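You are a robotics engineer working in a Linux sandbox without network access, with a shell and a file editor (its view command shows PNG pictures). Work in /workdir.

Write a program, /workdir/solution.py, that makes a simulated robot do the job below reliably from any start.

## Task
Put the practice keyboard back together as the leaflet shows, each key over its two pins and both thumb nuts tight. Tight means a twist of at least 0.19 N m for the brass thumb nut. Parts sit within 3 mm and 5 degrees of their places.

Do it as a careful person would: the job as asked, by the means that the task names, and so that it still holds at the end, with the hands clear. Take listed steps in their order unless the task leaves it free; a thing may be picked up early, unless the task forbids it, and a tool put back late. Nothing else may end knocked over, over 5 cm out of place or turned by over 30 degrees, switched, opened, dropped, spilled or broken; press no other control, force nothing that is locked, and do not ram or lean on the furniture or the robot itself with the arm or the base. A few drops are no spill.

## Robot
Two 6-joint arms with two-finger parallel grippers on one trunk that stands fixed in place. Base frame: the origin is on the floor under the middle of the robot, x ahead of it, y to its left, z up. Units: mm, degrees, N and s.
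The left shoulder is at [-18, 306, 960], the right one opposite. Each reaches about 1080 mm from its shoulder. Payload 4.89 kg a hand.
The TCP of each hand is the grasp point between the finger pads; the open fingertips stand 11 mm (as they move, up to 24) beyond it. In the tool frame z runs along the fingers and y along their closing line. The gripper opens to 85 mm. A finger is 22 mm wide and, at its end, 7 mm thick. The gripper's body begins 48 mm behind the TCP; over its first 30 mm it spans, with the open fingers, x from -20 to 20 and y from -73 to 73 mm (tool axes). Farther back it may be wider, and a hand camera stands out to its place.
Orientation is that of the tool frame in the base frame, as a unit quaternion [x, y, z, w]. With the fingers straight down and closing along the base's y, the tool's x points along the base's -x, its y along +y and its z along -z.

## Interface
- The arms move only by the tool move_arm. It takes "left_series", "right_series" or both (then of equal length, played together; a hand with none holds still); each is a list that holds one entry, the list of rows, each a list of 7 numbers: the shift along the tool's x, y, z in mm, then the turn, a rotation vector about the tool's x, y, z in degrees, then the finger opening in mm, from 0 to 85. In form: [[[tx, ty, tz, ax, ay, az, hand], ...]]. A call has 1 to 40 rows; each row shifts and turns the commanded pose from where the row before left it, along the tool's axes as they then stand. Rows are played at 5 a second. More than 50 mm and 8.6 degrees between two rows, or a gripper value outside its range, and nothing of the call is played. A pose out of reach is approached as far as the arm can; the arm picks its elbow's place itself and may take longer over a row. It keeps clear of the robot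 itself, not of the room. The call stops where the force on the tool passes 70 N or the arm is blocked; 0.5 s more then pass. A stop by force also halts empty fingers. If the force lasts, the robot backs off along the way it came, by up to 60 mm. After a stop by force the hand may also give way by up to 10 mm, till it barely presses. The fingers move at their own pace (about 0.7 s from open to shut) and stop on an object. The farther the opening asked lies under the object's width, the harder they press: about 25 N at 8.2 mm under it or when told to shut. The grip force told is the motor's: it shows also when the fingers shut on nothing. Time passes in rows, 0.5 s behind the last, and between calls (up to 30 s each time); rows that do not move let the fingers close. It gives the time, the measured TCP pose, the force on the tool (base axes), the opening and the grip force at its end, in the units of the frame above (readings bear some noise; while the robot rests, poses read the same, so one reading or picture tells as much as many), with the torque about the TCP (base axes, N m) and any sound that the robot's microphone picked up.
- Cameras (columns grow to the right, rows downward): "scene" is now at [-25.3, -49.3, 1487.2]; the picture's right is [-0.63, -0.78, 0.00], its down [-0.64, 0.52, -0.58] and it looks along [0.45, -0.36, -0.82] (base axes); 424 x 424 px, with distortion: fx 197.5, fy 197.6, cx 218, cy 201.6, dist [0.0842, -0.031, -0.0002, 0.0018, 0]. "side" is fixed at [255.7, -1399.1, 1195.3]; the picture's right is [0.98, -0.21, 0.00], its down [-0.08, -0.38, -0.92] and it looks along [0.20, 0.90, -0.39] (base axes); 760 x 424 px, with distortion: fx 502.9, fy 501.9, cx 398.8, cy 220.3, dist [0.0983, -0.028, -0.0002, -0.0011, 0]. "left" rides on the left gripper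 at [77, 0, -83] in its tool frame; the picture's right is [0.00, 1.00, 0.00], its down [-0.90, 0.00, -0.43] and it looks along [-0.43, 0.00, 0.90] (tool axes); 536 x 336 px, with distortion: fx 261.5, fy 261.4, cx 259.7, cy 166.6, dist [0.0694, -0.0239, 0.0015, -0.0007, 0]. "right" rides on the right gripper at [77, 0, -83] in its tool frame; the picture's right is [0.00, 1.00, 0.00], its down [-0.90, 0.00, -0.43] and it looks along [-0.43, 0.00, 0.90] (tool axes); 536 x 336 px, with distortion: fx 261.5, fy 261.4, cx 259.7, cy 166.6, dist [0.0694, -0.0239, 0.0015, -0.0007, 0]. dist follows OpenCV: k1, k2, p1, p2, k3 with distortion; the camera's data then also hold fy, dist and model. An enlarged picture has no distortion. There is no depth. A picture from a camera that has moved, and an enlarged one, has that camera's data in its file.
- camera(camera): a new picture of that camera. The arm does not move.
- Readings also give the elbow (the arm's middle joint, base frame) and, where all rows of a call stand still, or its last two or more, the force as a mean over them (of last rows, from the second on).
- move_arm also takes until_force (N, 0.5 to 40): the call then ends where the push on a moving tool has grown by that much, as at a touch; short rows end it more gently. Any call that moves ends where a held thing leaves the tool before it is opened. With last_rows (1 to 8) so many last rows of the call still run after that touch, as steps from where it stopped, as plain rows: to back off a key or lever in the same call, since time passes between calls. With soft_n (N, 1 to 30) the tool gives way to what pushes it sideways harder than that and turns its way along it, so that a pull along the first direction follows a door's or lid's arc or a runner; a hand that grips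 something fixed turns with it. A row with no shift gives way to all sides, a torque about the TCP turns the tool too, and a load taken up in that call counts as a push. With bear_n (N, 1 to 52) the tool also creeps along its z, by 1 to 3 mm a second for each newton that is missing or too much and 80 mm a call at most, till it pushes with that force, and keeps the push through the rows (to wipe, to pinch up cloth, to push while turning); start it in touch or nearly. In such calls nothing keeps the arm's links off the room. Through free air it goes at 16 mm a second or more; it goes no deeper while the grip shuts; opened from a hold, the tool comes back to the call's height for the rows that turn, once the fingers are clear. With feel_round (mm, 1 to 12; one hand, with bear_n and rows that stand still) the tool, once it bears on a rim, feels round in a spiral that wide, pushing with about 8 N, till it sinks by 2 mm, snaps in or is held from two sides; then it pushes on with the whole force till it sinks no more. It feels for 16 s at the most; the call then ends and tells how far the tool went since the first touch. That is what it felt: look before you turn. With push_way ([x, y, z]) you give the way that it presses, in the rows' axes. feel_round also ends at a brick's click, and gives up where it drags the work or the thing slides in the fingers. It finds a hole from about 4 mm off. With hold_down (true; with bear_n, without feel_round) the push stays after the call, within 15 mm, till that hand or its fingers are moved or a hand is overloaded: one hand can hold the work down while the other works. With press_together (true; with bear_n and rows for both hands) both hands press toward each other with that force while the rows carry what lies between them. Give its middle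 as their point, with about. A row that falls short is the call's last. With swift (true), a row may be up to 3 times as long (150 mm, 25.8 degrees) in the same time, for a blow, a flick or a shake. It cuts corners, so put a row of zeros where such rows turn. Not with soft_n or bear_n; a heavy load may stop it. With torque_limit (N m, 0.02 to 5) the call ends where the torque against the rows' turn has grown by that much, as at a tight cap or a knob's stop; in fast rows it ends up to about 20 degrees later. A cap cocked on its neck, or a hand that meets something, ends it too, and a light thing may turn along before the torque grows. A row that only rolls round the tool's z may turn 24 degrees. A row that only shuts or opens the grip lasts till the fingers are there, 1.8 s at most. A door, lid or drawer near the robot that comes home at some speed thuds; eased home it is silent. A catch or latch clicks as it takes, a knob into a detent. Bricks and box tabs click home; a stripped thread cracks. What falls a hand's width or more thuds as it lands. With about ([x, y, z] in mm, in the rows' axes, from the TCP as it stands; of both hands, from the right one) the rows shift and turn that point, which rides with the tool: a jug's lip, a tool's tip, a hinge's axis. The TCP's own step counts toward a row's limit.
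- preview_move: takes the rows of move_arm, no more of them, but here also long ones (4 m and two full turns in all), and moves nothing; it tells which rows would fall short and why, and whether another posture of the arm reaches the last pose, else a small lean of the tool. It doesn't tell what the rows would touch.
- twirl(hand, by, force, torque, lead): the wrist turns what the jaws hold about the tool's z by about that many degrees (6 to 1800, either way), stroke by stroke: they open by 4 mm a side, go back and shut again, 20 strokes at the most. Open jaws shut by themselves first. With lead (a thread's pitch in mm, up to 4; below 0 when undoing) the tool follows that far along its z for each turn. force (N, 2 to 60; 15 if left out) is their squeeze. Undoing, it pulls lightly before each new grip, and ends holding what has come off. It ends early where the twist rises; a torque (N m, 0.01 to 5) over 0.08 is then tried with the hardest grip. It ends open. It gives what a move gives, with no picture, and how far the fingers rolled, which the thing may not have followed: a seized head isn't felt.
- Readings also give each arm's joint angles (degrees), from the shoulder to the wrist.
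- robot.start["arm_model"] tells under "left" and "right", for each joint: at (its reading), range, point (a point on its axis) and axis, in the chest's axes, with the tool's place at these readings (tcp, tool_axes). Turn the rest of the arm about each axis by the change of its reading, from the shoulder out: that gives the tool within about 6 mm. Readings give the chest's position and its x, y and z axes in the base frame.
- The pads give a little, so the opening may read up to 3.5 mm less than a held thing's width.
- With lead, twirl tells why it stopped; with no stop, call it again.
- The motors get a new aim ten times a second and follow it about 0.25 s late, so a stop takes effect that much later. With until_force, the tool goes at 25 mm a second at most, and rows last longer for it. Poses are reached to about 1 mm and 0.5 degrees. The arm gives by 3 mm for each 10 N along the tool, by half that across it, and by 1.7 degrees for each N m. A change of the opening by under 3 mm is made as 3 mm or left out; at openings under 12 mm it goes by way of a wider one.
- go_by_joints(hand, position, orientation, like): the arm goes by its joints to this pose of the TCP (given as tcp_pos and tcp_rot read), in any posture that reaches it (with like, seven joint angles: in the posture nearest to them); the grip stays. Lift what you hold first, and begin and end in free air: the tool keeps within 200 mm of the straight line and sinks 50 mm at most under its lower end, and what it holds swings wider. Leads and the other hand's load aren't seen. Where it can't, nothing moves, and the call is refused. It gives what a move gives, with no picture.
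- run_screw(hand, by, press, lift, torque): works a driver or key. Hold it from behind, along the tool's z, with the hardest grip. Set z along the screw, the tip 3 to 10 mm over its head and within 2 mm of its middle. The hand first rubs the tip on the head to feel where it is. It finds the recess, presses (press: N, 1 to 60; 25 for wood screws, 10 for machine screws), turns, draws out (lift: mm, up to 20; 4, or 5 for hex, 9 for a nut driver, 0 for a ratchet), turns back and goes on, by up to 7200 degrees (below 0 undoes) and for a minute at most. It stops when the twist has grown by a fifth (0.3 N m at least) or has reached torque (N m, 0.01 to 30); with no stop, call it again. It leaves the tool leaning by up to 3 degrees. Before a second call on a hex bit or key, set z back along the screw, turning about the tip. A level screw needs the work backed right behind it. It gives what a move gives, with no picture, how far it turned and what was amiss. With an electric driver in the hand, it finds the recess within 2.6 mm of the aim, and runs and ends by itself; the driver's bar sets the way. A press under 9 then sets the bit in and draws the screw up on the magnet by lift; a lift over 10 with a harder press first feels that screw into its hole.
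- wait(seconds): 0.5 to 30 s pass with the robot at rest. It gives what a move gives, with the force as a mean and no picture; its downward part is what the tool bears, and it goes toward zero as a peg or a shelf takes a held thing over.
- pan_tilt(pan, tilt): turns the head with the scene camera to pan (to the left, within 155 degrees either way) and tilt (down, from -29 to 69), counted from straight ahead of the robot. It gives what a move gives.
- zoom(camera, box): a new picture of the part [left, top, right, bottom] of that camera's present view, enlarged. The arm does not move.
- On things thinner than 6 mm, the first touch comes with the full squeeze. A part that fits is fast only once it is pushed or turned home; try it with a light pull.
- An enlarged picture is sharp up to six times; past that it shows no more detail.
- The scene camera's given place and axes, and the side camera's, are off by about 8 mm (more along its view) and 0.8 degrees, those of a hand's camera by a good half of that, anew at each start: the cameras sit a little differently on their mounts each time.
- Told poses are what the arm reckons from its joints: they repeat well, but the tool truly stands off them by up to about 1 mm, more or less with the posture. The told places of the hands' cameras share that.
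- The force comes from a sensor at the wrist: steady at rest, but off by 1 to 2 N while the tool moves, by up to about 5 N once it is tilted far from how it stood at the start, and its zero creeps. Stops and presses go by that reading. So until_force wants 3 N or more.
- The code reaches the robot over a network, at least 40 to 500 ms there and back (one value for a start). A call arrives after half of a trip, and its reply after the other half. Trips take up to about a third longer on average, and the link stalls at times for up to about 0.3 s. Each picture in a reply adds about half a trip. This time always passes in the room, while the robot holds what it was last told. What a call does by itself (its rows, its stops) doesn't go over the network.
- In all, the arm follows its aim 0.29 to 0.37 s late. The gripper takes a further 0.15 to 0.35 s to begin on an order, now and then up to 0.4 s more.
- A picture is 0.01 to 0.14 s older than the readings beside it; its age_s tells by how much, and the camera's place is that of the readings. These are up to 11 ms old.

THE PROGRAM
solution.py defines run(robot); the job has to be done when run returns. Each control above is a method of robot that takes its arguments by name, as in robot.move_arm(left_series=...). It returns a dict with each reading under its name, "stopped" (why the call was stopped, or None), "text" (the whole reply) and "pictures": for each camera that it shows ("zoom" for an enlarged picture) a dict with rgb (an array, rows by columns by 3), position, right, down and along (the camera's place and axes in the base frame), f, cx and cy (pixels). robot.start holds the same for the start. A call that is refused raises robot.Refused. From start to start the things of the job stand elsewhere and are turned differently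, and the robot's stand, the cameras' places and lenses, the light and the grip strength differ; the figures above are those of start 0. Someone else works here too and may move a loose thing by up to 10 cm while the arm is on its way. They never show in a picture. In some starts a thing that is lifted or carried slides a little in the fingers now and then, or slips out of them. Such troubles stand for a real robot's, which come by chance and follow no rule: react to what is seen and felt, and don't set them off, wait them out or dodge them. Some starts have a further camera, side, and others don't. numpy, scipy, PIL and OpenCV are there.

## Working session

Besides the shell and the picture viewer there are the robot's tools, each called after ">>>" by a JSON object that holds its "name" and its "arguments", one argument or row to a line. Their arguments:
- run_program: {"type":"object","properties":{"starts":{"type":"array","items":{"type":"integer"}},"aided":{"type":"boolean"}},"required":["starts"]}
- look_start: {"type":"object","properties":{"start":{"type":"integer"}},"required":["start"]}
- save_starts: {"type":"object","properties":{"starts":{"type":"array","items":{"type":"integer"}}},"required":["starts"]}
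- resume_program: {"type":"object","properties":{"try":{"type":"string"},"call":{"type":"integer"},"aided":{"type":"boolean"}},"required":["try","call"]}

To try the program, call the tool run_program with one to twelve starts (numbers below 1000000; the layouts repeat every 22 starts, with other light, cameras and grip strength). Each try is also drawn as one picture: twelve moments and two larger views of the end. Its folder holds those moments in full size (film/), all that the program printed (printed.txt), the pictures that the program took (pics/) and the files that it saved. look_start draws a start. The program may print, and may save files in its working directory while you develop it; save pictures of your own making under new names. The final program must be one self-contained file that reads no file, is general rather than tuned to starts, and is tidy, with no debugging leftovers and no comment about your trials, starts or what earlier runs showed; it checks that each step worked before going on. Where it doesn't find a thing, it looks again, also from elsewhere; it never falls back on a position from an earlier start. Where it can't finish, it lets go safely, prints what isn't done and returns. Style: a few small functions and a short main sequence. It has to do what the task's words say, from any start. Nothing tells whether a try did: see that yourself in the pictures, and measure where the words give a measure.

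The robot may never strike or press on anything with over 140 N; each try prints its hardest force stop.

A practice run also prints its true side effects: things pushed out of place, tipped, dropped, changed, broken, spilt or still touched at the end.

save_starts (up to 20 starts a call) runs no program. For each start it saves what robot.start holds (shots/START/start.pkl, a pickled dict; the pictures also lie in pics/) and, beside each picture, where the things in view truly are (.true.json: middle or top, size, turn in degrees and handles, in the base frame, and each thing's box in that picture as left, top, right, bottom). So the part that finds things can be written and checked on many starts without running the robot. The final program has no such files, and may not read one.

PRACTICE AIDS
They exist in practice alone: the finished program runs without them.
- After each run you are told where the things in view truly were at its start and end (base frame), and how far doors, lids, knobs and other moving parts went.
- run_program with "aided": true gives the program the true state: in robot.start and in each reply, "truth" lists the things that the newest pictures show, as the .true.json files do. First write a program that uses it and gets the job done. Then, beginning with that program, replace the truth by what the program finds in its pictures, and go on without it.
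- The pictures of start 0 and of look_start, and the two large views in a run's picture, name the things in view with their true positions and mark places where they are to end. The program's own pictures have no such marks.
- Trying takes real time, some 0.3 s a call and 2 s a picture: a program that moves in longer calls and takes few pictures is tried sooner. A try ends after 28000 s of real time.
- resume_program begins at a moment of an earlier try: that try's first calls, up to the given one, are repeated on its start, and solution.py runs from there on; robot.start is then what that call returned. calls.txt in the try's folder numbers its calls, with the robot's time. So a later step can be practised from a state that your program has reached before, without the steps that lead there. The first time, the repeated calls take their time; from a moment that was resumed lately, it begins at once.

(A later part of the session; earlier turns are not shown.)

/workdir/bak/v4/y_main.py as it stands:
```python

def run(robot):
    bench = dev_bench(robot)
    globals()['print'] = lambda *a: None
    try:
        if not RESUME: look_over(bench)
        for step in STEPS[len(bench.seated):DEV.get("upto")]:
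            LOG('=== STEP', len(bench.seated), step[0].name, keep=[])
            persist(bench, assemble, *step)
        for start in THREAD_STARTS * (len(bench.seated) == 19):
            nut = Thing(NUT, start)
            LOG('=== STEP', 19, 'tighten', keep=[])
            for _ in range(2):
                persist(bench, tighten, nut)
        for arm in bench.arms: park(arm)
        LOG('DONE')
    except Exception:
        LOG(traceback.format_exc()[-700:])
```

```bash
cd /workdir && cat src/i_act.py src/x_dev.py src/y_main.py
```

```text
# ---------------------------------------------------------------- handling parts

def settle(arm, goal):
    """Corrects the aim for what the arm stands off it, on the way to a goal nearby."""
    return arm.aim @ inv(arm.pose) @ goal


def feel_to(arm, *poses, force=5, step=2):
    """Moves gently until the hand is there or touches something."""
    stopped = arm.move(poses, step=step, until_force=force)
    if stopped and 'force' not in stopped:
        raise Trouble(f'the {arm.name} arm was {stopped}')


def close_on(arm, goal, grip, shape):
    """Brings the open fingers round a part and shuts them."""
    feel_to(arm, settle(arm, goal), step=3)
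    LOG('   down', to_six(inv(goal) @ arm.pose))
    if norm((arm.pose - goal)[:3, 3]) > 3.5:
        raise Trouble(f'the fingers met something on their way to the {shape.name}')
    arm.go(arm.aim, opening=0)
    LOG('   closed', arm.width, arm.force)
    if abs(arm.width - grip.width) > 3.5:
        raise Trouble(f'the fingers missed the {shape.name}')
    arm.held = Thing(shape, grip.held)


def let_go(arm, play):
    arm.move([arm.aim], opening=arm.width + play, rest=2)
    arm.held = None


def pick(bench, arm, thing, grip, play):
    others = bench.things(but=thing)
    thing.pose = way_in(arm, thing, grip, play, bench.furniture() + others, 1.5)
    travel(bench, arm, thing.pose @ grip.pose, grip.span + play)
    arm.go(shift(z=45) @ thing.pose @ grip.pose, rest=2)
    view = arm.look()
    support, seen = fit(thing, [view], (1.5, 1.5, 0.7, 0.3, 0.3, 0.7), others)
    LOG('pregrasp', arm.name, grip.about, play, round(support, 2), to_six(inv(thing.pose) @ seen.pose), keep=[view], things=[seen])
    if support < 0.4:
        raise Trouble(f'the {thing.shape.name} is no longer where it was')
    arm.go(shift(z=25) @ seen.pose @ grip.pose, rest=1)
    close_on(arm, seen.pose @ grip.pose, grip, thing.shape)
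    bench.loose.remove(thing)
    rise(arm, step=20)


def put_down(bench, arm, roll):
    """Lays the held part on a free place of the mat."""
    part = plan_put_down(bench, arm, roll)
    goal = part.pose @ inv(arm.held.pose)
    travel(bench, arm, goal)
    feel_to(arm, settle(arm, goal), force=4, step=4)
    LOG('put down', to_six(inv(goal) @ arm.pose), apply(inv(bench.mat), part.middle))
    let_go(arm, 10)
    bench.loose.append(part)
    rise(arm, step=20)


def turn_over(bench, arm, roll):
    """The other hand takes the held part by an end, rolls it upright and hands it back."""
    helper, shape = bench.other(arm), arm.held.shape
    before, after, hold, regrip = plan_turn_over(bench, arm, roll)
    travel(bench, arm, before @ inv(arm.held.pose))
    arm.go(before @ inv(arm.held.pose), rest=2)
    taking = see_held(arm, arm.look()).pose @ hold.pose
    cruise(helper, taking @ shift(z=-BACK_OFF), hold.width + 18)
    helper.go(taking @ shift(z=-BACK_OFF), taking @ shift(z=-30), step=25, rest=2)
    close_on(helper, taking, hold, shape)
    let_go(arm, 16)
    arm.go(shift(*after[:3, 2] * 70) @ arm.aim, step=20)
    helper.go(*helper.route(after @ hold.pose), rest=2)
    taking = helper.pose @ hold.held @ regrip.pose
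    arm.go(*arm.route(taking @ shift(z=-70)), taking @ shift(z=-25), opening=regrip.width + 18, rest=2)
    close_on(arm, taking, regrip, shape)
    let_go(helper, 16)
    helper.go(helper.aim @ shift(z=-BACK_OFF), step=25)


def drag(bench, thing, arm, start, end):
    travel(bench, arm, end, 0)
    arm.go(shift(z=30) @ end, shift(z=12) @ start, step=20, rest=2)
    feel_to(arm, settle(arm, shift(z=-4) @ start), force=3, step=1)
    LOG('drag', to_six(inv(start) @ arm.pose), arm.force)
    arm.go(end @ inv(start) @ arm.aim, step=4, bear_n=4, push_way=(-arm.aim[2, :3]).tolist())
    LOG('dragged', to_six(inv(end) @ arm.pose), arm.force)
    rise(arm, step=20)
    bench.loose.remove(thing)
    search_near(bench, thing.middle)


def lay_ready(bench, thing):
    """Lays a part that is too far off, hemmed in or not upright where it can be taken to its seat.
    If it can't be lifted, a part that is in the way is moved instead, or else it is drawn nearer."""
    neighbours = sorted((other for other in bench.loose if other is not thing and other.gap(thing) < 20), key=thing.gap)
    for part in [thing] + neighbours:
        plan = plan_lift(bench, part)
        if plan:
            arm, roll = plan[0], roll_of(part.pose)
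            pick(bench, arm, part, *plan[1:])
            if roll and part.shape in (NUT, RAIL):
                return put_down(bench, arm, roll * 0.55)
            if roll:
                turn_over(bench, arm, roll)
            return put_down(bench, arm, 0)
    plan = plan_drag(bench, thing)
    if not plan:
        raise Trouble(f'the fingers cannot get at the {thing.shape.name}')
    return drag(bench, thing, *plan)


def recover(bench):
    """After a mishap: takes the hands clear, finds the key frame again, lays down what a hand still holds,
    and looks at what lies where it happened."""
    place = min((arm.pose[:3, 3] for arm in bench.arms), key=lambda point: point[2])
    for arm in sorted(bench.arms, key=lambda arm: (arm.held is not None, -arm.pose[2, 2])):
        other = bench.other(arm)
        arm.move([arm.aim], rest=3)
        if arm.opening == 0 and (arm.width < 4 or other.held or not arm.held):
            let_go(arm, 8)
        if not arm.held and norm((arm.pose - other.pose)[:3, 3]) < 200:
            arm.go(arm.aim @ shift(z=-BACK_OFF), step=15)
        rise(arm, step=10)
    seek_frame(bench)
    for arm in bench.arms:
        if arm.held:
            put_down(bench, arm, roll_of(arm.pose @ arm.held.pose))
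    search_near(bench, place)


def persist(bench, step, *details):
    """Repeats a step until it tells that it is done."""
    troubled = False
    for arm in bench.arms:
        arm.barred.clear()
    for _ in range(DEV.get('tries', 14)):
        try:
            if troubled:
                recover(bench)
            troubled = False
            if step(bench, *details):
                return
        except (Trouble, bench.robot.Refused) as trouble:
            print(trouble)
            LOG('TROUBLE', trouble, [apply(inv(bench.frame), a.pose[:3, 3]) for a in bench.arms if a.held])
            troubled = True
    raise Trouble('the step failed too often')


# ---------------------------------------------------------------- assembling

def line_up(bench, arm, over):
    """Steers the held part to a pose over the frame, until a picture of both shows it there."""
    allowed = np.array((0.35, 0.35, 1.5) if arm.held.shape is NUT else (0.6, 0.8, 2.0))
    for attempt in range(8):
        view = arm.look()
        part = see_held(arm, view)
        see_frame(bench, [view], [part])
        goal = min(twins(Thing(part.shape, bench.frame @ over)), key=lambda twin: angle(twin[:3, 0], part.pose[:3, 0]))
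        miss = apply(inv(goal), part.corners) - part.shape.corners
        LOG('   miss', abs(miss).max(0))
        if (abs(miss) < allowed * max(1.0, attempt / 2.5)).all():
            return
        square = (np.ptp(miss, axis=0) < allowed * 1.2).all()
        step = shift(*goal[:3, :3] @ -(miss.min(0) + miss.max(0)) / 2) if square else goal @ inv(part.pose)
        arm.go(step @ arm.aim, step=12, rest=2)
    raise Trouble(f'the {arm.held.shape.name} could not be lined up')


def lower_on(bench, arm, seat, way, drop):
    """Lowers the held part over its pins. Where it meets something, it goes back up and tries a little aside."""
    height = way[0][2] + 4
    for x, y in ((0, 0), (0, 0), (0.5, 0), (-0.5, 0), (0, 0.7), (0, -0.7)):
        line_up(bench, arm, shift(x, y, height) @ seat)
        over, low_enough = arm.aim, arm.pose[2, 3] - height + max(drop + 1.5, 4)
        feel_to(arm, *(shift(*bench.frame[:3, :3] @ (point - height * UP)) @ over for point in way + [drop * UP]))
        LOG('lowered', round(low_enough - arm.pose[2, 3], 1), 'drop', drop, arm.force)
        if arm.pose[2, 3] > low_enough and arm.held.shape is NUT:
            arm.move([arm.aim], rest=2, bear_n=4, feel_round=4)
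            LOG('felt', round(low_enough - arm.pose[2, 3], 1))
        if arm.pose[2, 3] < low_enough:
            return
        arm.go(shift(z=3) @ over, step=8, rest=2)
    raise Trouble(f'the {arm.held.shape.name} does not go over its pins')


def is_bare(pose, views):
    """Whether the white keys show where a black key's cap should hide them. A bare slot is as dark as the key."""
    view = max(views, key=lambda view: abs(unit(apply(inv(pose), view.pose[:3, 3]))[0]))
    spots = [[(x, y, z) for y in (-20, -5, 10, 25)] for x, z in ((-3.2, 31), (3.2, 31), (-13, 20), (13, 20))]
    light = view.colours(view.project(apply(pose, spots + [[(x, -42, 20) for x in (-9, -5, 5, 9)]]))).mean(2)
    return np.median(light[:2].max(0) / light[2:].max(0)) > 0.7


def is_seated(bench, shape, seat):
    """Looks whether a part lies on its seat, and if so counts it to the keyboard."""
    views = close_views(bench, arm_at_frame(bench), Thing(FRAME, bench.frame @ shift(z=25)), (bench.frame @ seat)[:3, 1])
    see_frame(bench, views)
    support, seen = best(fit(Thing(shape, bench.frame @ shift(z=z) @ seat), views, (1, 1, 3, 2, 1, 0.5), bench.keyboard(), 2)
                         for z in (0, 6))
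    off = inv(bench.frame @ seat) @ seen.pose
    miss = apply(off, shape.corners) - shape.corners
    LOG('seated', round(support, 2), to_six(off), abs(miss).max(0), shape is BLACK and is_bare(bench.frame @ seat, views), keep=views, things=[seen])
    if (support < 0.5 or norm(miss[:, :2].mean(0)) > 3 or abs(miss[:, 2]).max() > 5
            or shape is BLACK and is_bare(bench.frame @ seat, views)):
        return False
    bench.add_seated(Thing(shape, seat @ from_six(to_six(off) * (1, 1, 0, 0, 0, 1))))
    return True


def carry_to_seat(bench, thing, seat, way, arm, grip, play, drop):
    seated = way_in(arm, Thing(thing.shape, bench.frame @ shift(z=drop) @ seat), grip, 4,
                    bench.furniture() + bench.things(but=thing), 0.6)
    pick(bench, arm, thing, grip, play)
    travel(bench, arm, seated @ grip.pose)
    lower_on(bench, arm, seat, way, drop)
    let_go(arm, 4)
    rise(arm, step=20)


def assemble(bench, shape, seat, way):
    """Does the next thing that a step of the leaflet needs. Tells whether its part is seated."""
    middle = apply(bench.frame @ seat, shape.middle)
    there = [thing for thing in bench.loose if thing.shape is shape and norm((thing.middle - middle)[:2]) < 15]
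    if (there or shape in bench.missing()) and is_seated(bench, shape, seat):
        bench.loose = [thing for thing in bench.loose if thing not in there]
        return True
    thing = locate(bench, shape)
    plan = not roll_of(thing.pose) and plan_transfer(bench, thing, seat)
    if plan:
        carry_to_seat(bench, thing, seat, way, *plan)
    else:
        lay_ready(bench, thing)
    return False


def tighten(bench, nut):
    """Looks where a nut stands on its stud and gives it a round of strokes. Tells whether it is tight on the rail."""
    thing, grip = Thing(NUT, bench.frame @ nut.pose), cheapest_first(top_grips(NUT))[0][0]
    arm = arm_for(bench, thing.middle, bench.seeing())
    goal = min((twin @ grip.pose for twin in twins(thing)), key=lambda tool: abs(arm.posture(tool)[2]))
    travel(bench, arm, goal, grip.width + 14)
    arm.go(shift(z=15) @ goal, step=10, rest=2)
    view = arm.look()
    see_frame(bench, [view])
    support, seen = best(fit(Thing(NUT, bench.frame @ nut.pose @ shift(z=z)), [view], (0.3, 0.3, 2, 0.05, 0.05, 0.05))
                         for z in (0, -3))
    LOG('  nut', round(support, 2), to_six(inv(bench.frame) @ seen.pose), keep=[view], things=[seen])
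    if support < 0.5:
        raise Trouble('the thumb nut does not show on its stud')
    nut.pose = at_height(nut.pose, (inv(bench.frame) @ seen.pose)[2, 3])
    feel_to(arm, settle(arm, seen.pose @ inv(thing.pose) @ goal), step=3)
    stopped = arm.twirl(by=800, lead=THREAD_PITCH, torque=TIGHT)
    LOG('TWIRL', arm.reply['fingers rolled'], to_six(inv(goal) @ arm.pose))
    return 'the torque asked for' in (stopped or '') and nut.pose[2, 3] < THREAD_END + 2.5


import pickle, base64, zlib, time, traceback
np.set_printoptions(precision=2, suppress=True, linewidth=190)
DEV = dict(n=0, calls=0, bench=None, t0=time.time(), clock=0)
def LOG(*a, keep=None, things=()):
    tag = ''
    if keep is not None:
        DEV['n'] += 1; tag = f" #{DEV['n']}"
        pickle.dump(dict(views=[dict(v.__dict__, rgb=v.rgb.astype(np.uint8)) for v in keep], things=[(t.shape.name, t.pose) for t in things],
                         state=STATE(), text=' '.join(map(str, a))), open(f"k{DEV['n']:03d}.pkl", 'wb'))
    open('log.txt', 'a').write(f"[{DEV['calls']}|{DEV['clock']:.0f}|{time.time() - DEV['t0']:.0f}] " + ' '.join(map(str, a)) + tag + '\n')
def STATE():
    b = DEV['bench']
    return dict(mat=b.mat, frame=b.frame, loose=[(t.shape.name, t.pose) for t in b.loose], seated=len(b.seated), built=[t.pose for t in b.seated],
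                arms=[dict(mount=a.mount, calibrated=a.calibrated, aim=a.aim, opening=a.opening, held=a.held and (a.held.shape.name, a.held.pose)) for a in b.arms],
                start={'arm_model': b.robot.start['arm_model'], 'chest position': b.robot.start['chest position'],
                       'lens': {a.name: dict({k: a.lens[k] for k in ('f', 'cx', 'cy')}, size=a.lens['rgb'].shape) for a in b.arms}})
class Counting:
    def __init__(s, robot): s.r = robot; s.start = dict(robot.start); s.Refused = robot.Refused
    def __getattr__(s, k):
        def call(**kw):
            if time.time() - DEV['t0'] > DEV.get('limit', 5400): raise SystemError('dev time limit')
            DEV['calls'] += 1; r = getattr(s.r, k)(**kw); DEV['clock'] = r.get('clock', DEV['clock'])
            if r.get('stopped') or r.get('sound') or 'hear' in r['text'] or 'sound' in r['text']:
                LOG('   !', k, str(r.get('stopped'))[:100], [l for l in r['text'].splitlines() if 'sound' in l or 'hear' in l])
            if k == 'move_arm' and 'out of reach' in r['text']: LOG('   SHORT', [l for l in r['text'].splitlines() if 'out of reach' in l])
            return r
        return call
def dev_bench(robot):
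    robot = Counting(robot)
    if RESUME:
        st = pickle.loads(zlib.decompress(base64.b64decode(RESUME))); SH = {s.name: s for s, _, _ in STEPS}
        robot.start.update(st['start']); robot.start['pictures'] = {n: dict(l, rgb=np.zeros(l['size'])) for n, l in st['start']['lens'].items()}
    b = DEV['bench'] = Bench(robot)
    if RESUME:
        b.mat, b.frame, b.loose = st['mat'], st['frame'], [Thing(SH[n], p) for n, p in st['loose']]
        for k in range(st['seated']): b.add_seated(Thing(STEPS[k][0], st['built'][k] if 'built' in st else STEPS[k][1]))
        for a, d in zip(b.arms, st['arms']):
            a.__dict__.update(d); a.held = a.held and Thing(SH[a.held[0]], a.held[1])
    return b
def STEPS_DONE(step):
    k = [s is step for s in STEPS].index(True)
    if k >= DEV.get('upto', 99): raise SystemError('upto')
    return k < len(DEV['bench'].seated)
_look_over = look_over
def look_over(bench):
    if not RESUME: _look_over(bench)


def withdraw(bench):
    """Lays down what a hand still holds and takes both hands clear of the work."""
    if any(arm.opening == 0 for arm in bench.arms):
        with suppress(Trouble, bench.robot.Refused):
            recover(bench)
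    for arm in bench.arms:
        with suppress(Trouble, bench.robot.Refused):
            park(arm)


def run(robot):
    bench = dev_bench(robot)
    nuts = [Thing(NUT, start) for start in THREAD_STARTS]
    try:
        look_over(bench)
        for step in STEPS:
            if STEPS_DONE(step): continue  # DEV
            LOG('=== STEP', len(bench.seated), step[0].name, keep=[])
            persist(bench, assemble, *step)
        while nuts:
            LOG('=== STEP', 19, 'tighten', keep=[])
            persist(bench, tighten, nuts[0])
            persist(bench, tighten, nuts[0])  # a fresh grip has to find it tight as well
            nuts.pop(0)
        print('The keyboard is together and both thumb nuts are tight.')
        LOG('DONE')
    except (Trouble, robot.Refused) as trouble:
        left = [f'seating the {shape.name}' for shape, _, _ in STEPS[len(bench.seated):]]
        print(f'Stopped: {trouble}. Not done: {", ".join(left + ["tightening a thumb nut"] * len(nuts))}.')
        LOG('STOPPED', trouble)
    except Exception: return LOG(traceback.format_exc()[-700:])  # DEV
    withdraw(bench)
```

```bash
cd /workdir && cat src/b_shapes.py src/d_mat.py src/e_fit.py src/f_find.py; cat tools/sub.py tools/lib.py
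```

```text
# ---------------------------------------------------------------- the kit's shapes

def box_edges(boxes, spacing):
    """Samples of the outer edges of joined boxes: rows of point, direction and the two faces' normals."""
    axes, rows = np.eye(3), []
    for box, k, i, j in itertools.product(np.reshape(boxes, (-1, 3, 2)), range(3), (0, 1), (0, 1)):
        a, b = (k + 1) % 3, (k + 2) % 3
        length = box[k, 1] - box[k, 0]
        count = int(max(length / spacing, min(length / (1.7, 3, 5)[k], 8)))
        for along in np.linspace(*box[k], count + 2)[1:-1]:
            point = axes[k] * along + axes[a] * box[a, i] + axes[b] * box[b, j]
            rows.append([point, axes[k], axes[a] * (2 * i - 1), axes[b] * (2 * j - 1)])
    rows = np.array(rows)
    aside = 0.2 * (rows[:, 2] - rows[:, 3])
    return rows[(distance(rows[:, 0] + aside, boxes) > 0) & (distance(rows[:, 0] - aside, boxes) > 0)]


def ring(x, y, z, radius, face=1, rim=False):
    """Edge samples of a circle on an upper or lower face, or round its rim."""
    rows = []
    for a in np.linspace(0, 2 * np.pi, 30 if rim else 14, endpoint=False):
        out, up = np.array([np.cos(a), np.sin(a), 0]), (0, 0, face)
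        rows.append([out * radius + (x, y, z), np.cross(up, out), out if rim else up, up])
    return np.array(rows)


def slot(x, y, z, width, length, face=1):
    """Edge samples of a rectangular hole in an upper or lower face."""
    rows = box_edges([(x - width / 2, x + width / 2, y - length / 2, y + length / 2, z - 1, z)], max(1.8, length / 6))
    rows = rows[rows[:, 0, 2] == z]
    rows[:, 2:] = 0, 0, face
    return rows


class Shape:
    """A thing's solid, the edges that show on it, and its marks: spots with a colour of their own.

    A part's y runs along it and its z up. The fingers close along x on its last box.
    """

    def __init__(self, name, colour, boxes, lines=(), marks=(), spacing=12.0, solid=True):
        self.name, self.colour, self.boxes, self.marks = name, colour, np.array(boxes, float), marks
        outline = box_edges(self.boxes, spacing)
        self.edges = np.vstack([*[outline] * solid, *lines])
        self.corners = corners(boxes)
        self.skin = np.vstack([self.corners, outline[:, 0]])
        self.size = np.ptp(self.corners, axis=0)
        self.middle = self.corners.min(0) + self.size / 2


class Thing:
    def __init__(self, shape, pose):
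        self.shape, self.pose = shape, pose

    @property
    def middle(self):
        return apply(self.pose, self.shape.middle)

    @property
    def corners(self):
        return apply(self.pose, self.shape.corners)

    def distance(self, points):
        return distance(apply(inv(self.pose), points), self.shape.boxes)

    def gap(self, other):
        return min(a.distance(apply(b.pose, b.shape.skin)).min() for a, b in ((self, other), (other, self)))

    def overlaps(self, other):
        spine = self.shape.middle + np.linspace(-0.35, 0.35, 9)[:, None] * self.shape.size * (0, 1, 0)
        return other.distance(apply(self.pose, spine)).min() < 2


def joined(parts):
    """One shape for things that lie square to each other, or nearly so."""
    boxes = [np.sort(apply(part.pose, corners([box])), 0)[3:5].T.ravel() for part in parts for box in part.shape.boxes]
    lines = [part.shape.edges @ part.pose[:3, :3].T + np.outer((1, 0, 0, 0), part.pose[:3, 3]) for part in parts]
    return Shape('keyboard', None, boxes, lines, solid=False)


def hole(x, y, z):
    return (x, y, z), (x, y - 14 * np.sign(y), z), 1 if z else -1, 'hole'


def white_key(name, dot, offset, tail):
    return Shape(f'{name} dot key', 'white',
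                 [(-11.25, 11.25, -78, -32, 0, 20), (offset - tail / 2, offset + tail / 2, -32, 82, 0, 20)],
                 [ring(0, -60, 20, 7.5), slot(offset, 50, 20, 5.5, 6.4), slot(offset, 50, 0, 5.5, 6.4, -1),
                  slot(0, -54, 0, 6.5, 14, -1)],
                 [((x, -60, 20), (x, -44, 20), 1, dot) for x in (-6, 6)]
                 + [hole(offset, 50, 20), hole(offset, 50, 0), hole(0, -54, 0)])


MAT = Shape('mat', None, [(-439.5, 439.5, -189.5, 189.5, -9, 0)], [slot(0, 0, 0, 867.4, 367.4)], spacing=30)
FRAME = Shape('key frame', 'red', [(-122, 122, -88, 88, 0, 14), (-94, 94, -66, -8, 14, 26.5), (-94, 94, 38, 62, 14, 26.5)],
              [slot(0, -37, 14, 188, 58), slot(0, 50, 14, 188, 24), ring(-106, 72, 76, 2), ring(106, 72, 76, 2)], spacing=8)
PINS = Shape('pins', None, [(-109, -103, 69, 75, 14, 76), (103, 109, 69, 75, 14, 76), (-89, 85, 48, 52, 26.5, 54),
                            (-76, 53, -20, -14, 26.5, 37.5)])
KEYS = [white_key('red', 'red', -4.7, 13.1), white_key('orange', 'orange', 0, 13.1),
        white_key('yellow', 'yellow', 4.7, 13.1), white_key('green', 'green', -5.04, 12.43),
        white_key('teal', 'teal', -1.68, 12.43), white_key('blue', 'blue', 1.68, 12.43),
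        white_key('purple', 'purple', 5.04, 12.43), white_key('wide red', 'red', 0, 22.5)]
BLACK = Shape('black key', 'black', [(-6, 6, -30.5, 81.6, 0, 20), (-5.5, 5.5, -29.5, 41, 20, 31)],
              [box_edges([(-6, 6, -30.5, 81.6, 0, 20), (-4.6, 4.6, -28.9, 40.3, 20, 31.2)], 12),
               slot(0, 50, 20, 5.6, 6.8), slot(0, 50, 0, 5.6, 6.8, -1)], solid=False)
STRIP = Shape('contact strip', 'green', [(-12, 12, -90, 90, 0, 1.8), (-6, 6, -72, 72, 1.8, 9.8)],
              [ring(0, y, 1.8, 3) for y in (-80, 80)], [((0, y, 1.8), (0, y / 2, 9.8), 1, 'green') for y in (-86, 86)])
CHEEK = Shape('cheek block', 'brown', [(-11, 11, -77.5, 82, 0, 34)], [ring(0, 71.5, 34, 3.45)],
              [hole(0, 72, 34), hole(0, 72, 0), hole(0, -54, 0)])
RAIL = Shape('rail', 'brown', [(-11, 11, -116.75, 116.75, 0, 12)], [ring(0, y, 12, 3.45) for y in (-106, 106)],
             [hole(0, y, 12) for y in (-106, 106)])
NUT = Shape('thumb nut', 'brass', [(-9, 9, -9, 9, 0, 12), (-3, 3, -12.3, 12.3, 0, 12), (-12.3, 12.3, -3, 3, 0, 12)],
            [ring(0, 0, 12, 12.65, rim=True), ring(0, 0, 0, 12.6, -1, rim=True), ring(0, 0, 12, 3.25)],
            solid=False)
TABLE = Shape('table', None, [(-480, 480, -220, 600, -40, -9), (-700, 700, 305, 600, -9, 110)], spacing=60)
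LEAFLET = Shape('leaflet', None, [(-165, 335, 0, 150, -80, 340)], spacing=15)
TWINS = {STRIP: (0, 180), RAIL: (0, 180), NUT: range(0, 360, 30)}

THREAD_STARTS = [shift(x, 72, 67) for x in (-106, 106)]
THREAD_END, THREAD_PITCH, TIGHT = 61.0, 1.0, 0.3


def way_down(pin, neighbour=0, x=0.0, y=0.0):
    """Points over a seat, from the height of its first pin on. They swerve round the edge of a neighbour's top."""
    return [(0, 0, pin)] + [(x, y, neighbour + 3), (x, y, neighbour - 2), (0, 0, neighbour / 2)] * bool(neighbour)


# The leaflet's steps: a part, its seat on the frame, and its way there.
STEPS = ([(STRIP, shift(0, 15, 14) @ turn(z=90), way_down(9))]
         + [(key, shift(-82.25 + 23.5 * k, 0, 26.5), way_down(27.5, 20, x=0.7)) for k, key in enumerate(KEYS)]
         + [(BLACK, shift(x, 0, 26.5), way_down(27.5, 20, y=1.0)) for x in (-72.85, -44.65, -3.36, 23.5, 50.36)]
         + [(CHEEK, shift(106 * side, 0.3, 15), way_down(61, 32, x=0.8 * side)) for side in (-1, 1)]
         + [(RAIL, shift(0, 72, 49) @ turn(z=90), way_down(27))]
         + [(NUT, start, way_down(9)) for start in THREAD_STARTS])


MAT_HEIGHT = 759.0


def blueness(rgb):
    return (rgb[..., 2] - rgb[..., 0]) / (rgb[..., 2] + rgb[..., 0] + 20)


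def ground_grid(pose, half_x, half_y, step):
    x, y = np.meshgrid(np.arange(-half_x, half_x + step, step), np.arange(-half_y, half_y + step, step))
    return apply(pose, np.stack([x, y, 0 * x], -1))


def spot_mat(view):
    """The mat is the rectangle that is blue inside and has wood round it. Its y points away from the robot."""
    eye, gaze = view.pose[:3, 3], view.pose[:3, 2]
    middle = eye + gaze * (MAT_HEIGHT - eye[2]) / gaze[2]
    best = (-np.inf, None)
    for yaw in np.arange(-180, 0, 2.0) + heading(middle):
        grid = ground_grid(shift(*middle) @ turn(z=yaw), 900, 650, 10)
        rgb = view.colours(view.project(grid))
        blue = blueness(rgb)
        vote = ((blue > -0.08) & (blue < 0.3) & (rgb.min(2) > 40)) - 1.0 * (blue < -0.15)
        sums = [cv2.boxFilter(vote, -1, tuple(int(side / 10) + rim for side in MAT.size[:2]), normalize=False)
                for rim in (-10, 0, 10)]
        score = (sums[1] - 0.7 * sums[0]) - (sums[2] - sums[1])
        score[norm(grid - middle, axis=2) > 350] = -np.inf
        if score.max() > best[0]:
            best = (score.max(), shift(*grid.reshape(-1, 3)[score.argmax()]) @ turn(z=yaw))
    return best[1]


# ---------------------------------------------------------------- fitting shapes to pictures

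def in_sight(thing, points, view, others):
    """Which of a thing's own points the view shows."""
    eye, world = view.pose[:3, 3], apply(thing.pose, points)
    seen = view.shows(world) & ~blocked(points, apply(inv(thing.pose), eye), thing.shape.boxes, -0.1)
    for other in others:
        if seen.any() and norm(other.middle - thing.middle) < (max(other.shape.size) + max(thing.shape.size)) * 0.6:
            back = inv(other.pose)
            seen[seen] = ~blocked(apply(back, world[seen]), apply(back, eye), other.shape.boxes, 0.5)
    return seen


def edge_profiles(thing, view, others, reach):
    """For each edge sample in sight: the contrast along a line across it, that line's step in mm,
    a pixel's size there, and how the sample moves along the line as the thing moves about its middle."""
    edges, eye = thing.shape.edges, apply(inv(thing.pose), view.pose[:3, 3])
    facing = np.einsum('nkj,nj->nk', edges[:, 2:], unit(eye - edges[:, 0]))
    edges = edges[(facing.max(1) > 0) & (abs(facing.min(1) - 0.06) > 0.06)]
    edges = edges[in_sight(thing, edges[:, 0], view, others)]
    if not len(edges):
        return None
    points, ray = edges[:, 0], edges[:, 0] - eye
    across = unit(np.cross(edges[:, 1], ray))
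    pixels, ahead, aside = (view.project(apply(thing.pose, points + d)) for d in (0, edges[:, 1], across))
    along = unit(ahead - pixels)
    normal = along[:, ::-1] * [1, -1]
    per_mm = ((aside - pixels) * normal).sum(1)
    step = np.maximum(reach / 24, 0.4 / abs(per_mm))
    line = pixels[:, None] + np.arange(-24, 25)[:, None] * (normal * (step * per_mm)[:, None])[:, None]
    rgb = view.colours(line[:, None] + np.array([-1.3, 0, 1.3])[:, None, None] * along[:, None, None]).mean(1)
    slope = norm(ndimage.gaussian_filter1d(np.sqrt(rgb + 15), 1.3, axis=1, order=1), axis=2)
    contrast = slope / np.minimum(step * abs(per_mm), 1.0)[:, None]
    lever = np.radians(np.cross(points - thing.shape.middle, across))
    return contrast, step, 1 / abs(per_mm), np.hstack([across, lever])


def edge_peaks(contrast, step):
    """The places (mm) and weights (0 to 1) of the clearest edges on each line."""
    left, mid, right = contrast[:, :-2], contrast[:, 1:-1], contrast[:, 2:]
    height = mid * ((mid > left) & (mid >= right))
    best = np.argsort(-height, axis=1)[:, :5]
    left, mid, right, height = (np.take_along_axis(a, best, 1) for a in (left, mid, right, height))
    places = best - 23 + 0.5 * (left - right) / np.minimum(left - 2 * mid + right, -1e-6)
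    return places.clip(-24, 24) * step[:, None], height ** 2 / (height ** 2 + 0.4 ** 2)


def coarse_step(places, weights, pixel, motion, slack):
    """The move within the slack that lays most samples on edges, by a narrowing random search."""
    draw, moves = np.random.default_rng(0), np.zeros((1, 6))
    squares = np.float32(np.arange(-60, 61) / 3 - places.T.copy()[..., None]) ** 2
    for blur, spread in ((2.0, 0.6), (1.5, 0.3), (1.0, 0.15), (0.7, 0.07)):
        width = np.float32(np.maximum(blur, 0.7 * pixel))[:, None]
        gain = np.exp((np.float32(np.log(weights.T + 1e-6))[..., None] - squares * (0.5 / width ** 2)).max(0))
        tries = moves[draw.integers(len(moves), size=700)] + draw.normal(size=(700, 6)) * slack * spread
        tries = np.vstack([moves, tries])
        index = (np.float32(motion) @ np.float32(3 * tries.T) + 60.5).clip(0, 120).astype(np.int32)
        score = gain.take(index + 121 * np.arange(len(gain))[:, None]).mean(0) - 0.01 * ((tries / slack) ** 2).sum(1)
        moves = tries[np.argsort(-score)[:25]]
    return moves[0]


def fine_step(places, weights, pixel, motion, slack, gone):
    """The least-squares move onto the nearest edges, and the share of samples that then lie on one."""
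    move = np.zeros(6)
    for blur in (1.0, 0.7, 0.5, 0.35, 0.25, 0.25):
        width = np.maximum(blur, 0.6 * pixel)
        share = weights * np.exp(-0.5 * ((places - (motion @ move)[:, None]) / width[:, None]) ** 2)
        share /= share.sum(1, keepdims=True) + 0.15
        trust = share / (0.5 + pixel[:, None]) ** 2 * 4
        move = np.linalg.solve(motion.T * trust.sum(1) @ motion + np.diag(slack ** -2.0),
                               motion.T @ (trust * places).sum(1) - gone * slack ** -2.0)
    miss = (places - (motion @ move)[:, None]) / np.maximum(0.5, 0.8 * pixel)[:, None]
    return move, (weights * np.exp(-0.5 * miss ** 2)).max(1).sum() / (len(miss) + 5)


def fit(thing, views, slack, others=(), searches=1):
    """Moves a copy of the thing onto its edges in the views, by about the slack (mm and degrees, in
    its own axes). Gives the share of its edges that were found, and the copy."""
    slack, centre = np.array(slack, float), shift(*thing.shape.middle)
    fitted, support = Thing(thing.shape, thing.pose), 0.0
    for coarse in [True] * searches + [False] * 2:
        reach = min(20.0, 2.2 * slack[:3].max()) if coarse else 2.5
        found = [p for p in (edge_profiles(fitted, view, others, reach) for view in views) if p]
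        if not found:
            return 0.0, fitted
        contrast, step, pixel, motion = (np.concatenate(column) for column in zip(*found))
        places, weights = edge_peaks(contrast, step)
        if coarse:
            move = coarse_step(places, weights, pixel, motion, slack)
        else:
            gone = to_six(inv(thing.pose @ centre) @ fitted.pose @ centre)
            move, support = fine_step(places, weights, pixel, motion, slack, gone)
        fitted.pose = fitted.pose @ centre @ from_six(move) @ inv(centre)
    return support, fitted


def best(scored):
    return max(scored, key=lambda pair: pair[0], default=(0.0, None))


def solve_mount(mount, frame, views):
    """Corrects a camera's mount in place so that its views agree on the frame's pose.
    Gives that pose and how many of the views agree."""
    fits = [best(fit(Thing(FRAME, frame @ shift(x, y)), [view], (9, 9, 6, 1, 1, 2), searches=2)
                 for x in (-14, 0, 14) for y in (-14, 0, 14)) for view in views]
    pixels = [(view, view.project(seen.corners)) for view, (support, seen) in zip(views, fits) if support > 0.55]
    level = shift(*frame[:3, 3]) @ turn(z=heading(frame[:3, 0]))

    def misses(x):
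        mount[:] = from_six(x[:6])
        points = apply(level @ from_six(x[6:]), FRAME.corners)
        rows = [(view.project(points) - seen).ravel() * 300 / view.f for view, seen in pixels]
        return np.concatenate([x[:3] / 5, x[3:6] / 0.5, x[9:11] / 0.5] + rows)

    solution = least_squares(misses, np.zeros(12), loss='soft_l1', f_scale=0.5).x
    return level @ from_six(solution[6:]), (misses(solution)[8:].reshape(-1, 48).std(1) < 0.8).sum()


# ---------------------------------------------------------------- finding things

HUES = {'red': 0, 'orange': 32, 'yellow': 56, 'green': 130, 'teal': 180, 'blue': 228, 'purple': 290}
ROLLS = (0, 90, -90, 180)


def has_colour(rgb, colour):
    """Tells the kit's colours in a picture that is balanced on the mat."""
    red, yellow = (np.log((rgb[..., k] + 5) / (rgb[..., k + 1] + 5)) for k in (0, 1))
    light = rgb.max(-1)
    return {'white': (light > 130) & (abs(red) < 0.11) & (abs(yellow) < 0.2),
            'black': (light < 60) & (abs(red) < 0.2) & (yellow > -0.12) | (light < 25),
            'brown': (red > 0.22) & (red < 1.0) & (red > yellow - 0.03),
            'green': (red < -0.3) & (yellow > 0.15),
            'brass': (yellow > 0.7) & (yellow > 3 * red) & (light > 50),
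            'red': (red > 0.7) & (yellow < 0.35)}[colour]


def colour_votes(views, grid, colour):
    """For each point of the grid, the share of the views in which it has that colour."""
    votes, count = np.zeros((2, *grid.shape[:2]), np.float32)
    for view in views:
        shown = view.shows(grid.reshape(-1, 3)).reshape(votes.shape)
        rgb = view.colours(view.project(grid))
        mat = rgb[shown & (blueness(rgb) > 0.01) & (rgb.min(2) > 40) & (rgb.max(2) < 220)]
        if len(mat) > 300:
            balanced = rgb / np.percentile(mat, 60, axis=0) * (100, 125, 150)
            balanced[rgb.min(2) > 215] = 255
            votes += shown & has_colour(balanced, colour)
            count += shown
    return votes / np.maximum(count, 1)


def patches(votes, grid, width, length, apart=0.7):
    """Level poses of the rectangles of that size that the votes fill best."""
    step = norm(grid[0, 1] - grid[0, 0])
    x, y = np.meshgrid(*[np.arange(-int(length * 0.65 / step) - 4, int(length * 0.65 / step) + 5) * step] * 2)
    yaws, scores = np.arange(0, 180, 4.0), []
    for c, s in zip(np.cos(np.radians(yaws)), np.sin(np.radians(yaws))):
        out = np.maximum(abs(c * x + s * y) - width / 2, abs(c * y - s * x) - length / 2)
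        inside, rim = out < 0, (out > 2) & (out < 10)
        scores.append(cv2.filter2D(votes, -1, inside / inside.sum() - 0.7 * rim / rim.sum()))
    fill, yaws = np.max(scores, 0), yaws[np.argmax(scores, 0)] + heading(grid[0, 1] - grid[0, 0])
    while fill.max() > 0.12:
        at = np.unravel_index(fill.argmax(), fill.shape)
        pose = shift(*grid[at]) @ turn(z=yaws[at])
        yield pose
        fill[(abs(apply(inv(pose), grid)[..., :2]) < (width / 2 + 5, length * apart)).all(2)] = 0


def marks_match(thing, views, others):
    """From -1 to 1: whether the holes and dots that should be in sight are there."""
    total, count = 0.0, 0.5
    for view, (point, beside, face, colour) in itertools.product(views, thing.shape.marks):
        pair = np.array([point, beside], float)
        facing = unit(apply(inv(thing.pose), view.pose[:3, 3]) - point)[2] * face
        if facing > 0.25 and in_sight(thing, pair, view, others).all():
            spot, plain = view.colours(view.project(apply(thing.pose, pair))) + 10
            r, g, b = spot / plain
            tint = np.array([r - (g + b) / 2, 0.866 * (g - b)])
            if colour == 'hole':
                match = np.clip((0.8 - g) * 5, -1, 1) * min(1.0, plain.max() / 80)
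            else:
                off = (heading(tint) - HUES[colour] + 180) % 360 - 180
                match = 2 * np.exp(-(off / 22) ** 2) * min(1.0, norm(tint) / 0.1) - 1
            total, count = total + match * facing, count + facing
    return total / count


def nearest_views(views, point):
    return sorted((view for view in views if view.shows(point[None])), key=lambda v: norm(v.pose[:3, 3] - point))[:4]


def rated(guess, views, slack, others):
    """A fit with a score by its edges and marks, of about 1 for a clear match."""
    support, thing = fit(guess, views, slack, others, searches=2)
    return support + 0.3 * marks_match(thing, views, others) - 0.04 * (thing.pose[2, 2] < 0.5), thing


def perch(patch, length, others):
    """How far a long part on that patch of ground is lifted and tilted by the things under it."""
    points = np.array([(0, y, z) for y in np.linspace(-0.4, 0.4, 41) * length for z in range(0, 80, 2)])
    solid = np.min([other.distance(apply(patch, points)) for other in others], 0) < 0
    _, y, z = points[solid | (points[:, 2] == 0)].T
    return min((((z - np.tan(np.radians(tilt)) * y).max(), tilt) for tilt in sorted(range(-42, 43, 3), key=abs)),
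               key=lambda rest: rest[0])


def readings(patch, shapes, rolls, views, mat, others):
    """Each of the shapes fitted to a patch in each way that it may lie: on the pins' tips, or between them."""
    found, views = [], nearest_views(views, patch[:3, 3])
    beyond = (abs(apply(inv(mat), patch[:3, 3])[:2]) - MAT.size[:2] / 2).max()
    patch = at_height(patch, mat[2, 3] - np.interp(beyond, (-5, 15), (0, MAT.size[2] - 2)))
    rests = {perch(patch, shapes[0].size[1], [other for other in others if other.shape is not but]) for but in (None, PINS)}
    for shape, roll, yaw, (lift, tilt) in itertools.product(shapes, rolls, (0, 180), rests):
        slack = np.array([7, 9, 7, 7, 10, 3] if lift else [7, 9, 4, 3, 10, 2.5] if beyond > -20 else [6, 8, 1.5, 0.5, 1.5, 2.5])
        if not (yaw and shape in (STRIP, RAIL, NUT) or roll == 180 and shape in (RAIL, NUT)):
            middle = patch @ shift(z=lift + shape.size[0 if roll % 180 else 2] / 2) @ turn(x=tilt)
            guess = Thing(shape, middle @ turn(z=yaw) @ turn(y=roll) @ shift(*-shape.middle))
            found.append(rated(guess, views, slack[[2, 1, 0, 5, 4, 3]] if roll % 180 else slack, others))
    return found


def discover(shapes, views, mat, known, leaflet):
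    """Finds as many of the wanted parts as the views show, apart from the known things: first the clear,
    upright ones, then those that lie otherwise, and last those that lie on top of something."""
    found = []
    for colour, length in sorted({(shape.colour, shape.size[1]) for shape in shapes}, reverse=True):
        alike = [shape for shape in shapes if (shape.colour, shape.size[1]) == (colour, length)]
        width, _, height = alike[0].size
        grids = {lift: ground_grid(mat @ shift(0, 50, lift + height / 2 - 2), 500, 265, 2.5) for lift in (0, 22, 48)}
        votes_at = functools.cache(lambda lift: colour_votes(views, grids[lift], colour))
        for lift, rolls, enough, apart in ((0, ROLLS[:1], 0.85, 0.7), (0, ROLLS, 0.65, 0.7), (0, ROLLS, 0.45, 0.25),
                                           *((lift, ROLLS, enough, 0.5) for enough in (0.65, 0.45) for lift in (22, 48))):
            if not alike:
                break
            grid, votes = grids[lift], votes_at(lift)
            for thing in known + found:
                votes[votes > 0] *= thing.distance(grid[votes > 0]) > 4
            spots = (spot for spot in patches(votes, grid, width, length, apart) if leaflet.distance(spot[None, :3, 3]) > 12)
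            scored = [pair for patch in itertools.islice(spots, len(alike) + 3)
                      for pair in readings(patch, list(dict.fromkeys(alike)), rolls, views, mat, known + found)]
            for score, thing in sorted(scored, key=lambda pair: -pair[0]):
                thing.score = score
                if score > enough and thing.shape in alike and not any(map(thing.overlaps, known + found + [leaflet])):
                    found.append(thing)
                    alike.remove(thing.shape)
    return found


def spot_frame(views, mat):
    """Finds the key frame by the wider of its red felts."""
    grid = ground_grid(mat @ shift(z=29), 500, 260, 2.5)
    spots = itertools.islice(patches(colour_votes(views, grid, 'red'), grid, 58, 188), 1)
    return best(fit(Thing(FRAME, at_height(patch, mat[2, 3] + 3) @ turn(z=yaw) @ shift(y=37)),
                    nearest_views(views, patch[:3, 3]), (8, 8, 6, 1, 1, 2), searches=2)
                for patch in spots for yaw in (90, -90))


def sub(f,a,b):
    f='/workdir/src/'+f+'.py';s=open(f).read();assert s.count(a)==1,(f,a,s.count(a));open(f,'w').write(s.replace(a,b))
def put(f,name,text):
    """replace a top-level def/class (or a method when name starts with spaces)"""
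    import re
    f='/workdir/src/'+f+'.py';s=open(f).read();ind=len(name)-len(name.lstrip())
    i=s.index('\n'+name)+1;m=re.compile(r'\n\n+(?= {0,%d}\S)|\n*\Z'%ind if ind else r'\n\n\n(?=\S)|\n*\Z').search(s,i)
    open(f,'w').write(s[:i]+text.strip('\n')+s[m.start():])
import pickle,glob,sys,time,os
from PIL import Image
for f in sorted(glob.glob('/workdir/src/[a-w]_*.py')): exec(compile(open(f).read(),f,'exec'))
np.set_printoptions(precision=2,suppress=True,linewidth=190)
def asview(d,mounts=None):
    v=View.__new__(View);v.__dict__.update(d);v.rgb=v.rgb.astype(np.float32)
    if mounts: v.mount=mounts[d['arm']]
    return v
def survey(i):
    d=pickle.load(open(glob.glob(f'/workdir/runs/00[89]_start{i}/survey.pkl')[0],'rb'))
    d['mounts']={'left':np.eye(4),'right':np.eye(4)}
    if os.path.exists(f'/workdir/cal/{i}.pkl'): d.update(pickle.load(open(f'/workdir/cal/{i}.pkl','rb')))
    d['views']=[asview(v,d['mounts']) for v in d['views']];return d
def topview(views,T,hx,hy,res):
    G=ground_grid(T,hx,hy,res);P=G.reshape(-1,3);best=np.full(len(P),1e9);out=np.zeros((len(P),3),np.uint8)
    for v in views:
        c=norm(P-v.pose[:3,3],axis=1);ok=c<best;ok[ok]=v.shows(P[ok]);out[ok]=v.colours(v.project(G)).reshape(-1,3)[ok];best[ok]=c[ok]
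    return out.reshape(G.shape)[::-1].copy()
def grid(ims,cols,f):
    ims=list(ims)+[ims[0]*0]*(-len(ims)%cols)
    Image.fromarray(np.vstack([np.hstack(ims[r:r+cols]) for r in range(0,len(ims),cols)]).astype(np.uint8)).save(f)
def closeups(name):
    m=pickle.load(open('/workdir/cal/0.pkl','rb'))['mounts']['right'];out=[]
    for f in sorted(glob.glob(f'/workdir/runs/006_start0/{name}_?.pkl')):
        v=View(pickle.load(open(f,'rb')));v.mount=m;out.append(v)
    return out
def overlay(v,things,sc=1,col=(0,255,0)):
    im=cv2.resize(v.rgb.astype(np.uint8),None,fx=sc,fy=sc,interpolation=cv2.INTER_CUBIC)
    for t in things:
        E=t.shape.edges;eye=apply(inv(t.pose),v.pose[:3,3])
        E=E[np.einsum('nkj,nj->nk',E[:,2:],unit(eye-E[:,0])).max(1)>.1];E=E[in_sight(t,E[:,0],v,())]
        for u in v.project(apply(t.pose,E[:,0])): cv2.circle(im,tuple(int(round(x)) for x in (u+.5)*sc-.5),1 if sc>=1 else 0,col,-1)
    return im
def pad(im,w=536,h=336):
    o=np.zeros((h,w,3),np.uint8);o[:min(h,im.shape[0]),:min(w,im.shape[1])]=im[:h,:w];return o
DEBUG=True
SH={s.name:s for s in KEYS+[BLACK,STRIP,CHEEK,RAIL,NUT,FRAME]}
class Fake:
    def __init__(s,st): s.start=st
def bench_of(i):
    d=survey(i);b=Bench(Fake(d['start']));b.mat=d['matfit'];f=pickle.load(open(f'/workdir/cal/found{i}.pkl','rb'))
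    b.frame=f[0][1];b.loose=[Thing(SH[n],p) for n,p in f[1:]]
    for a in b.arms: a.calibrated=any(v.arm==a.name and v.tag=='survey' for v in d['views'])
    return b
def LOG(*a,**k): print(*a)
def kept(run,n):
    d=pickle.load(open(glob.glob(f'/workdir/runs/{run}/k{int(n):03d}.pkl')[0],'rb'))
    d['views']=[asview(v) for v in d['views']];d['things']=[Thing(SH[n],p) for n,p in d['things']];return d
def bench_from(d):
    st=d['state'];s=dict(survey(0)['start']);s.update(st['start']);b=Bench(Fake(s))
    b.mat, b.frame, b.loose = st['mat'], st['frame'], [Thing(SH[n], p) for n, p in st['loose']]
    for k in range(st['seated']): b.add_seated(Thing(STEPS[k][0], st['built'][k] if 'built' in st else STEPS[k][1]))
    for a, e in zip(b.arms, st['arms']):
        a.__dict__.update(e); a.held = a.held and Thing(SH[a.held[0]], a.held[1]);a.pose=a.aim.copy()
    return b
```

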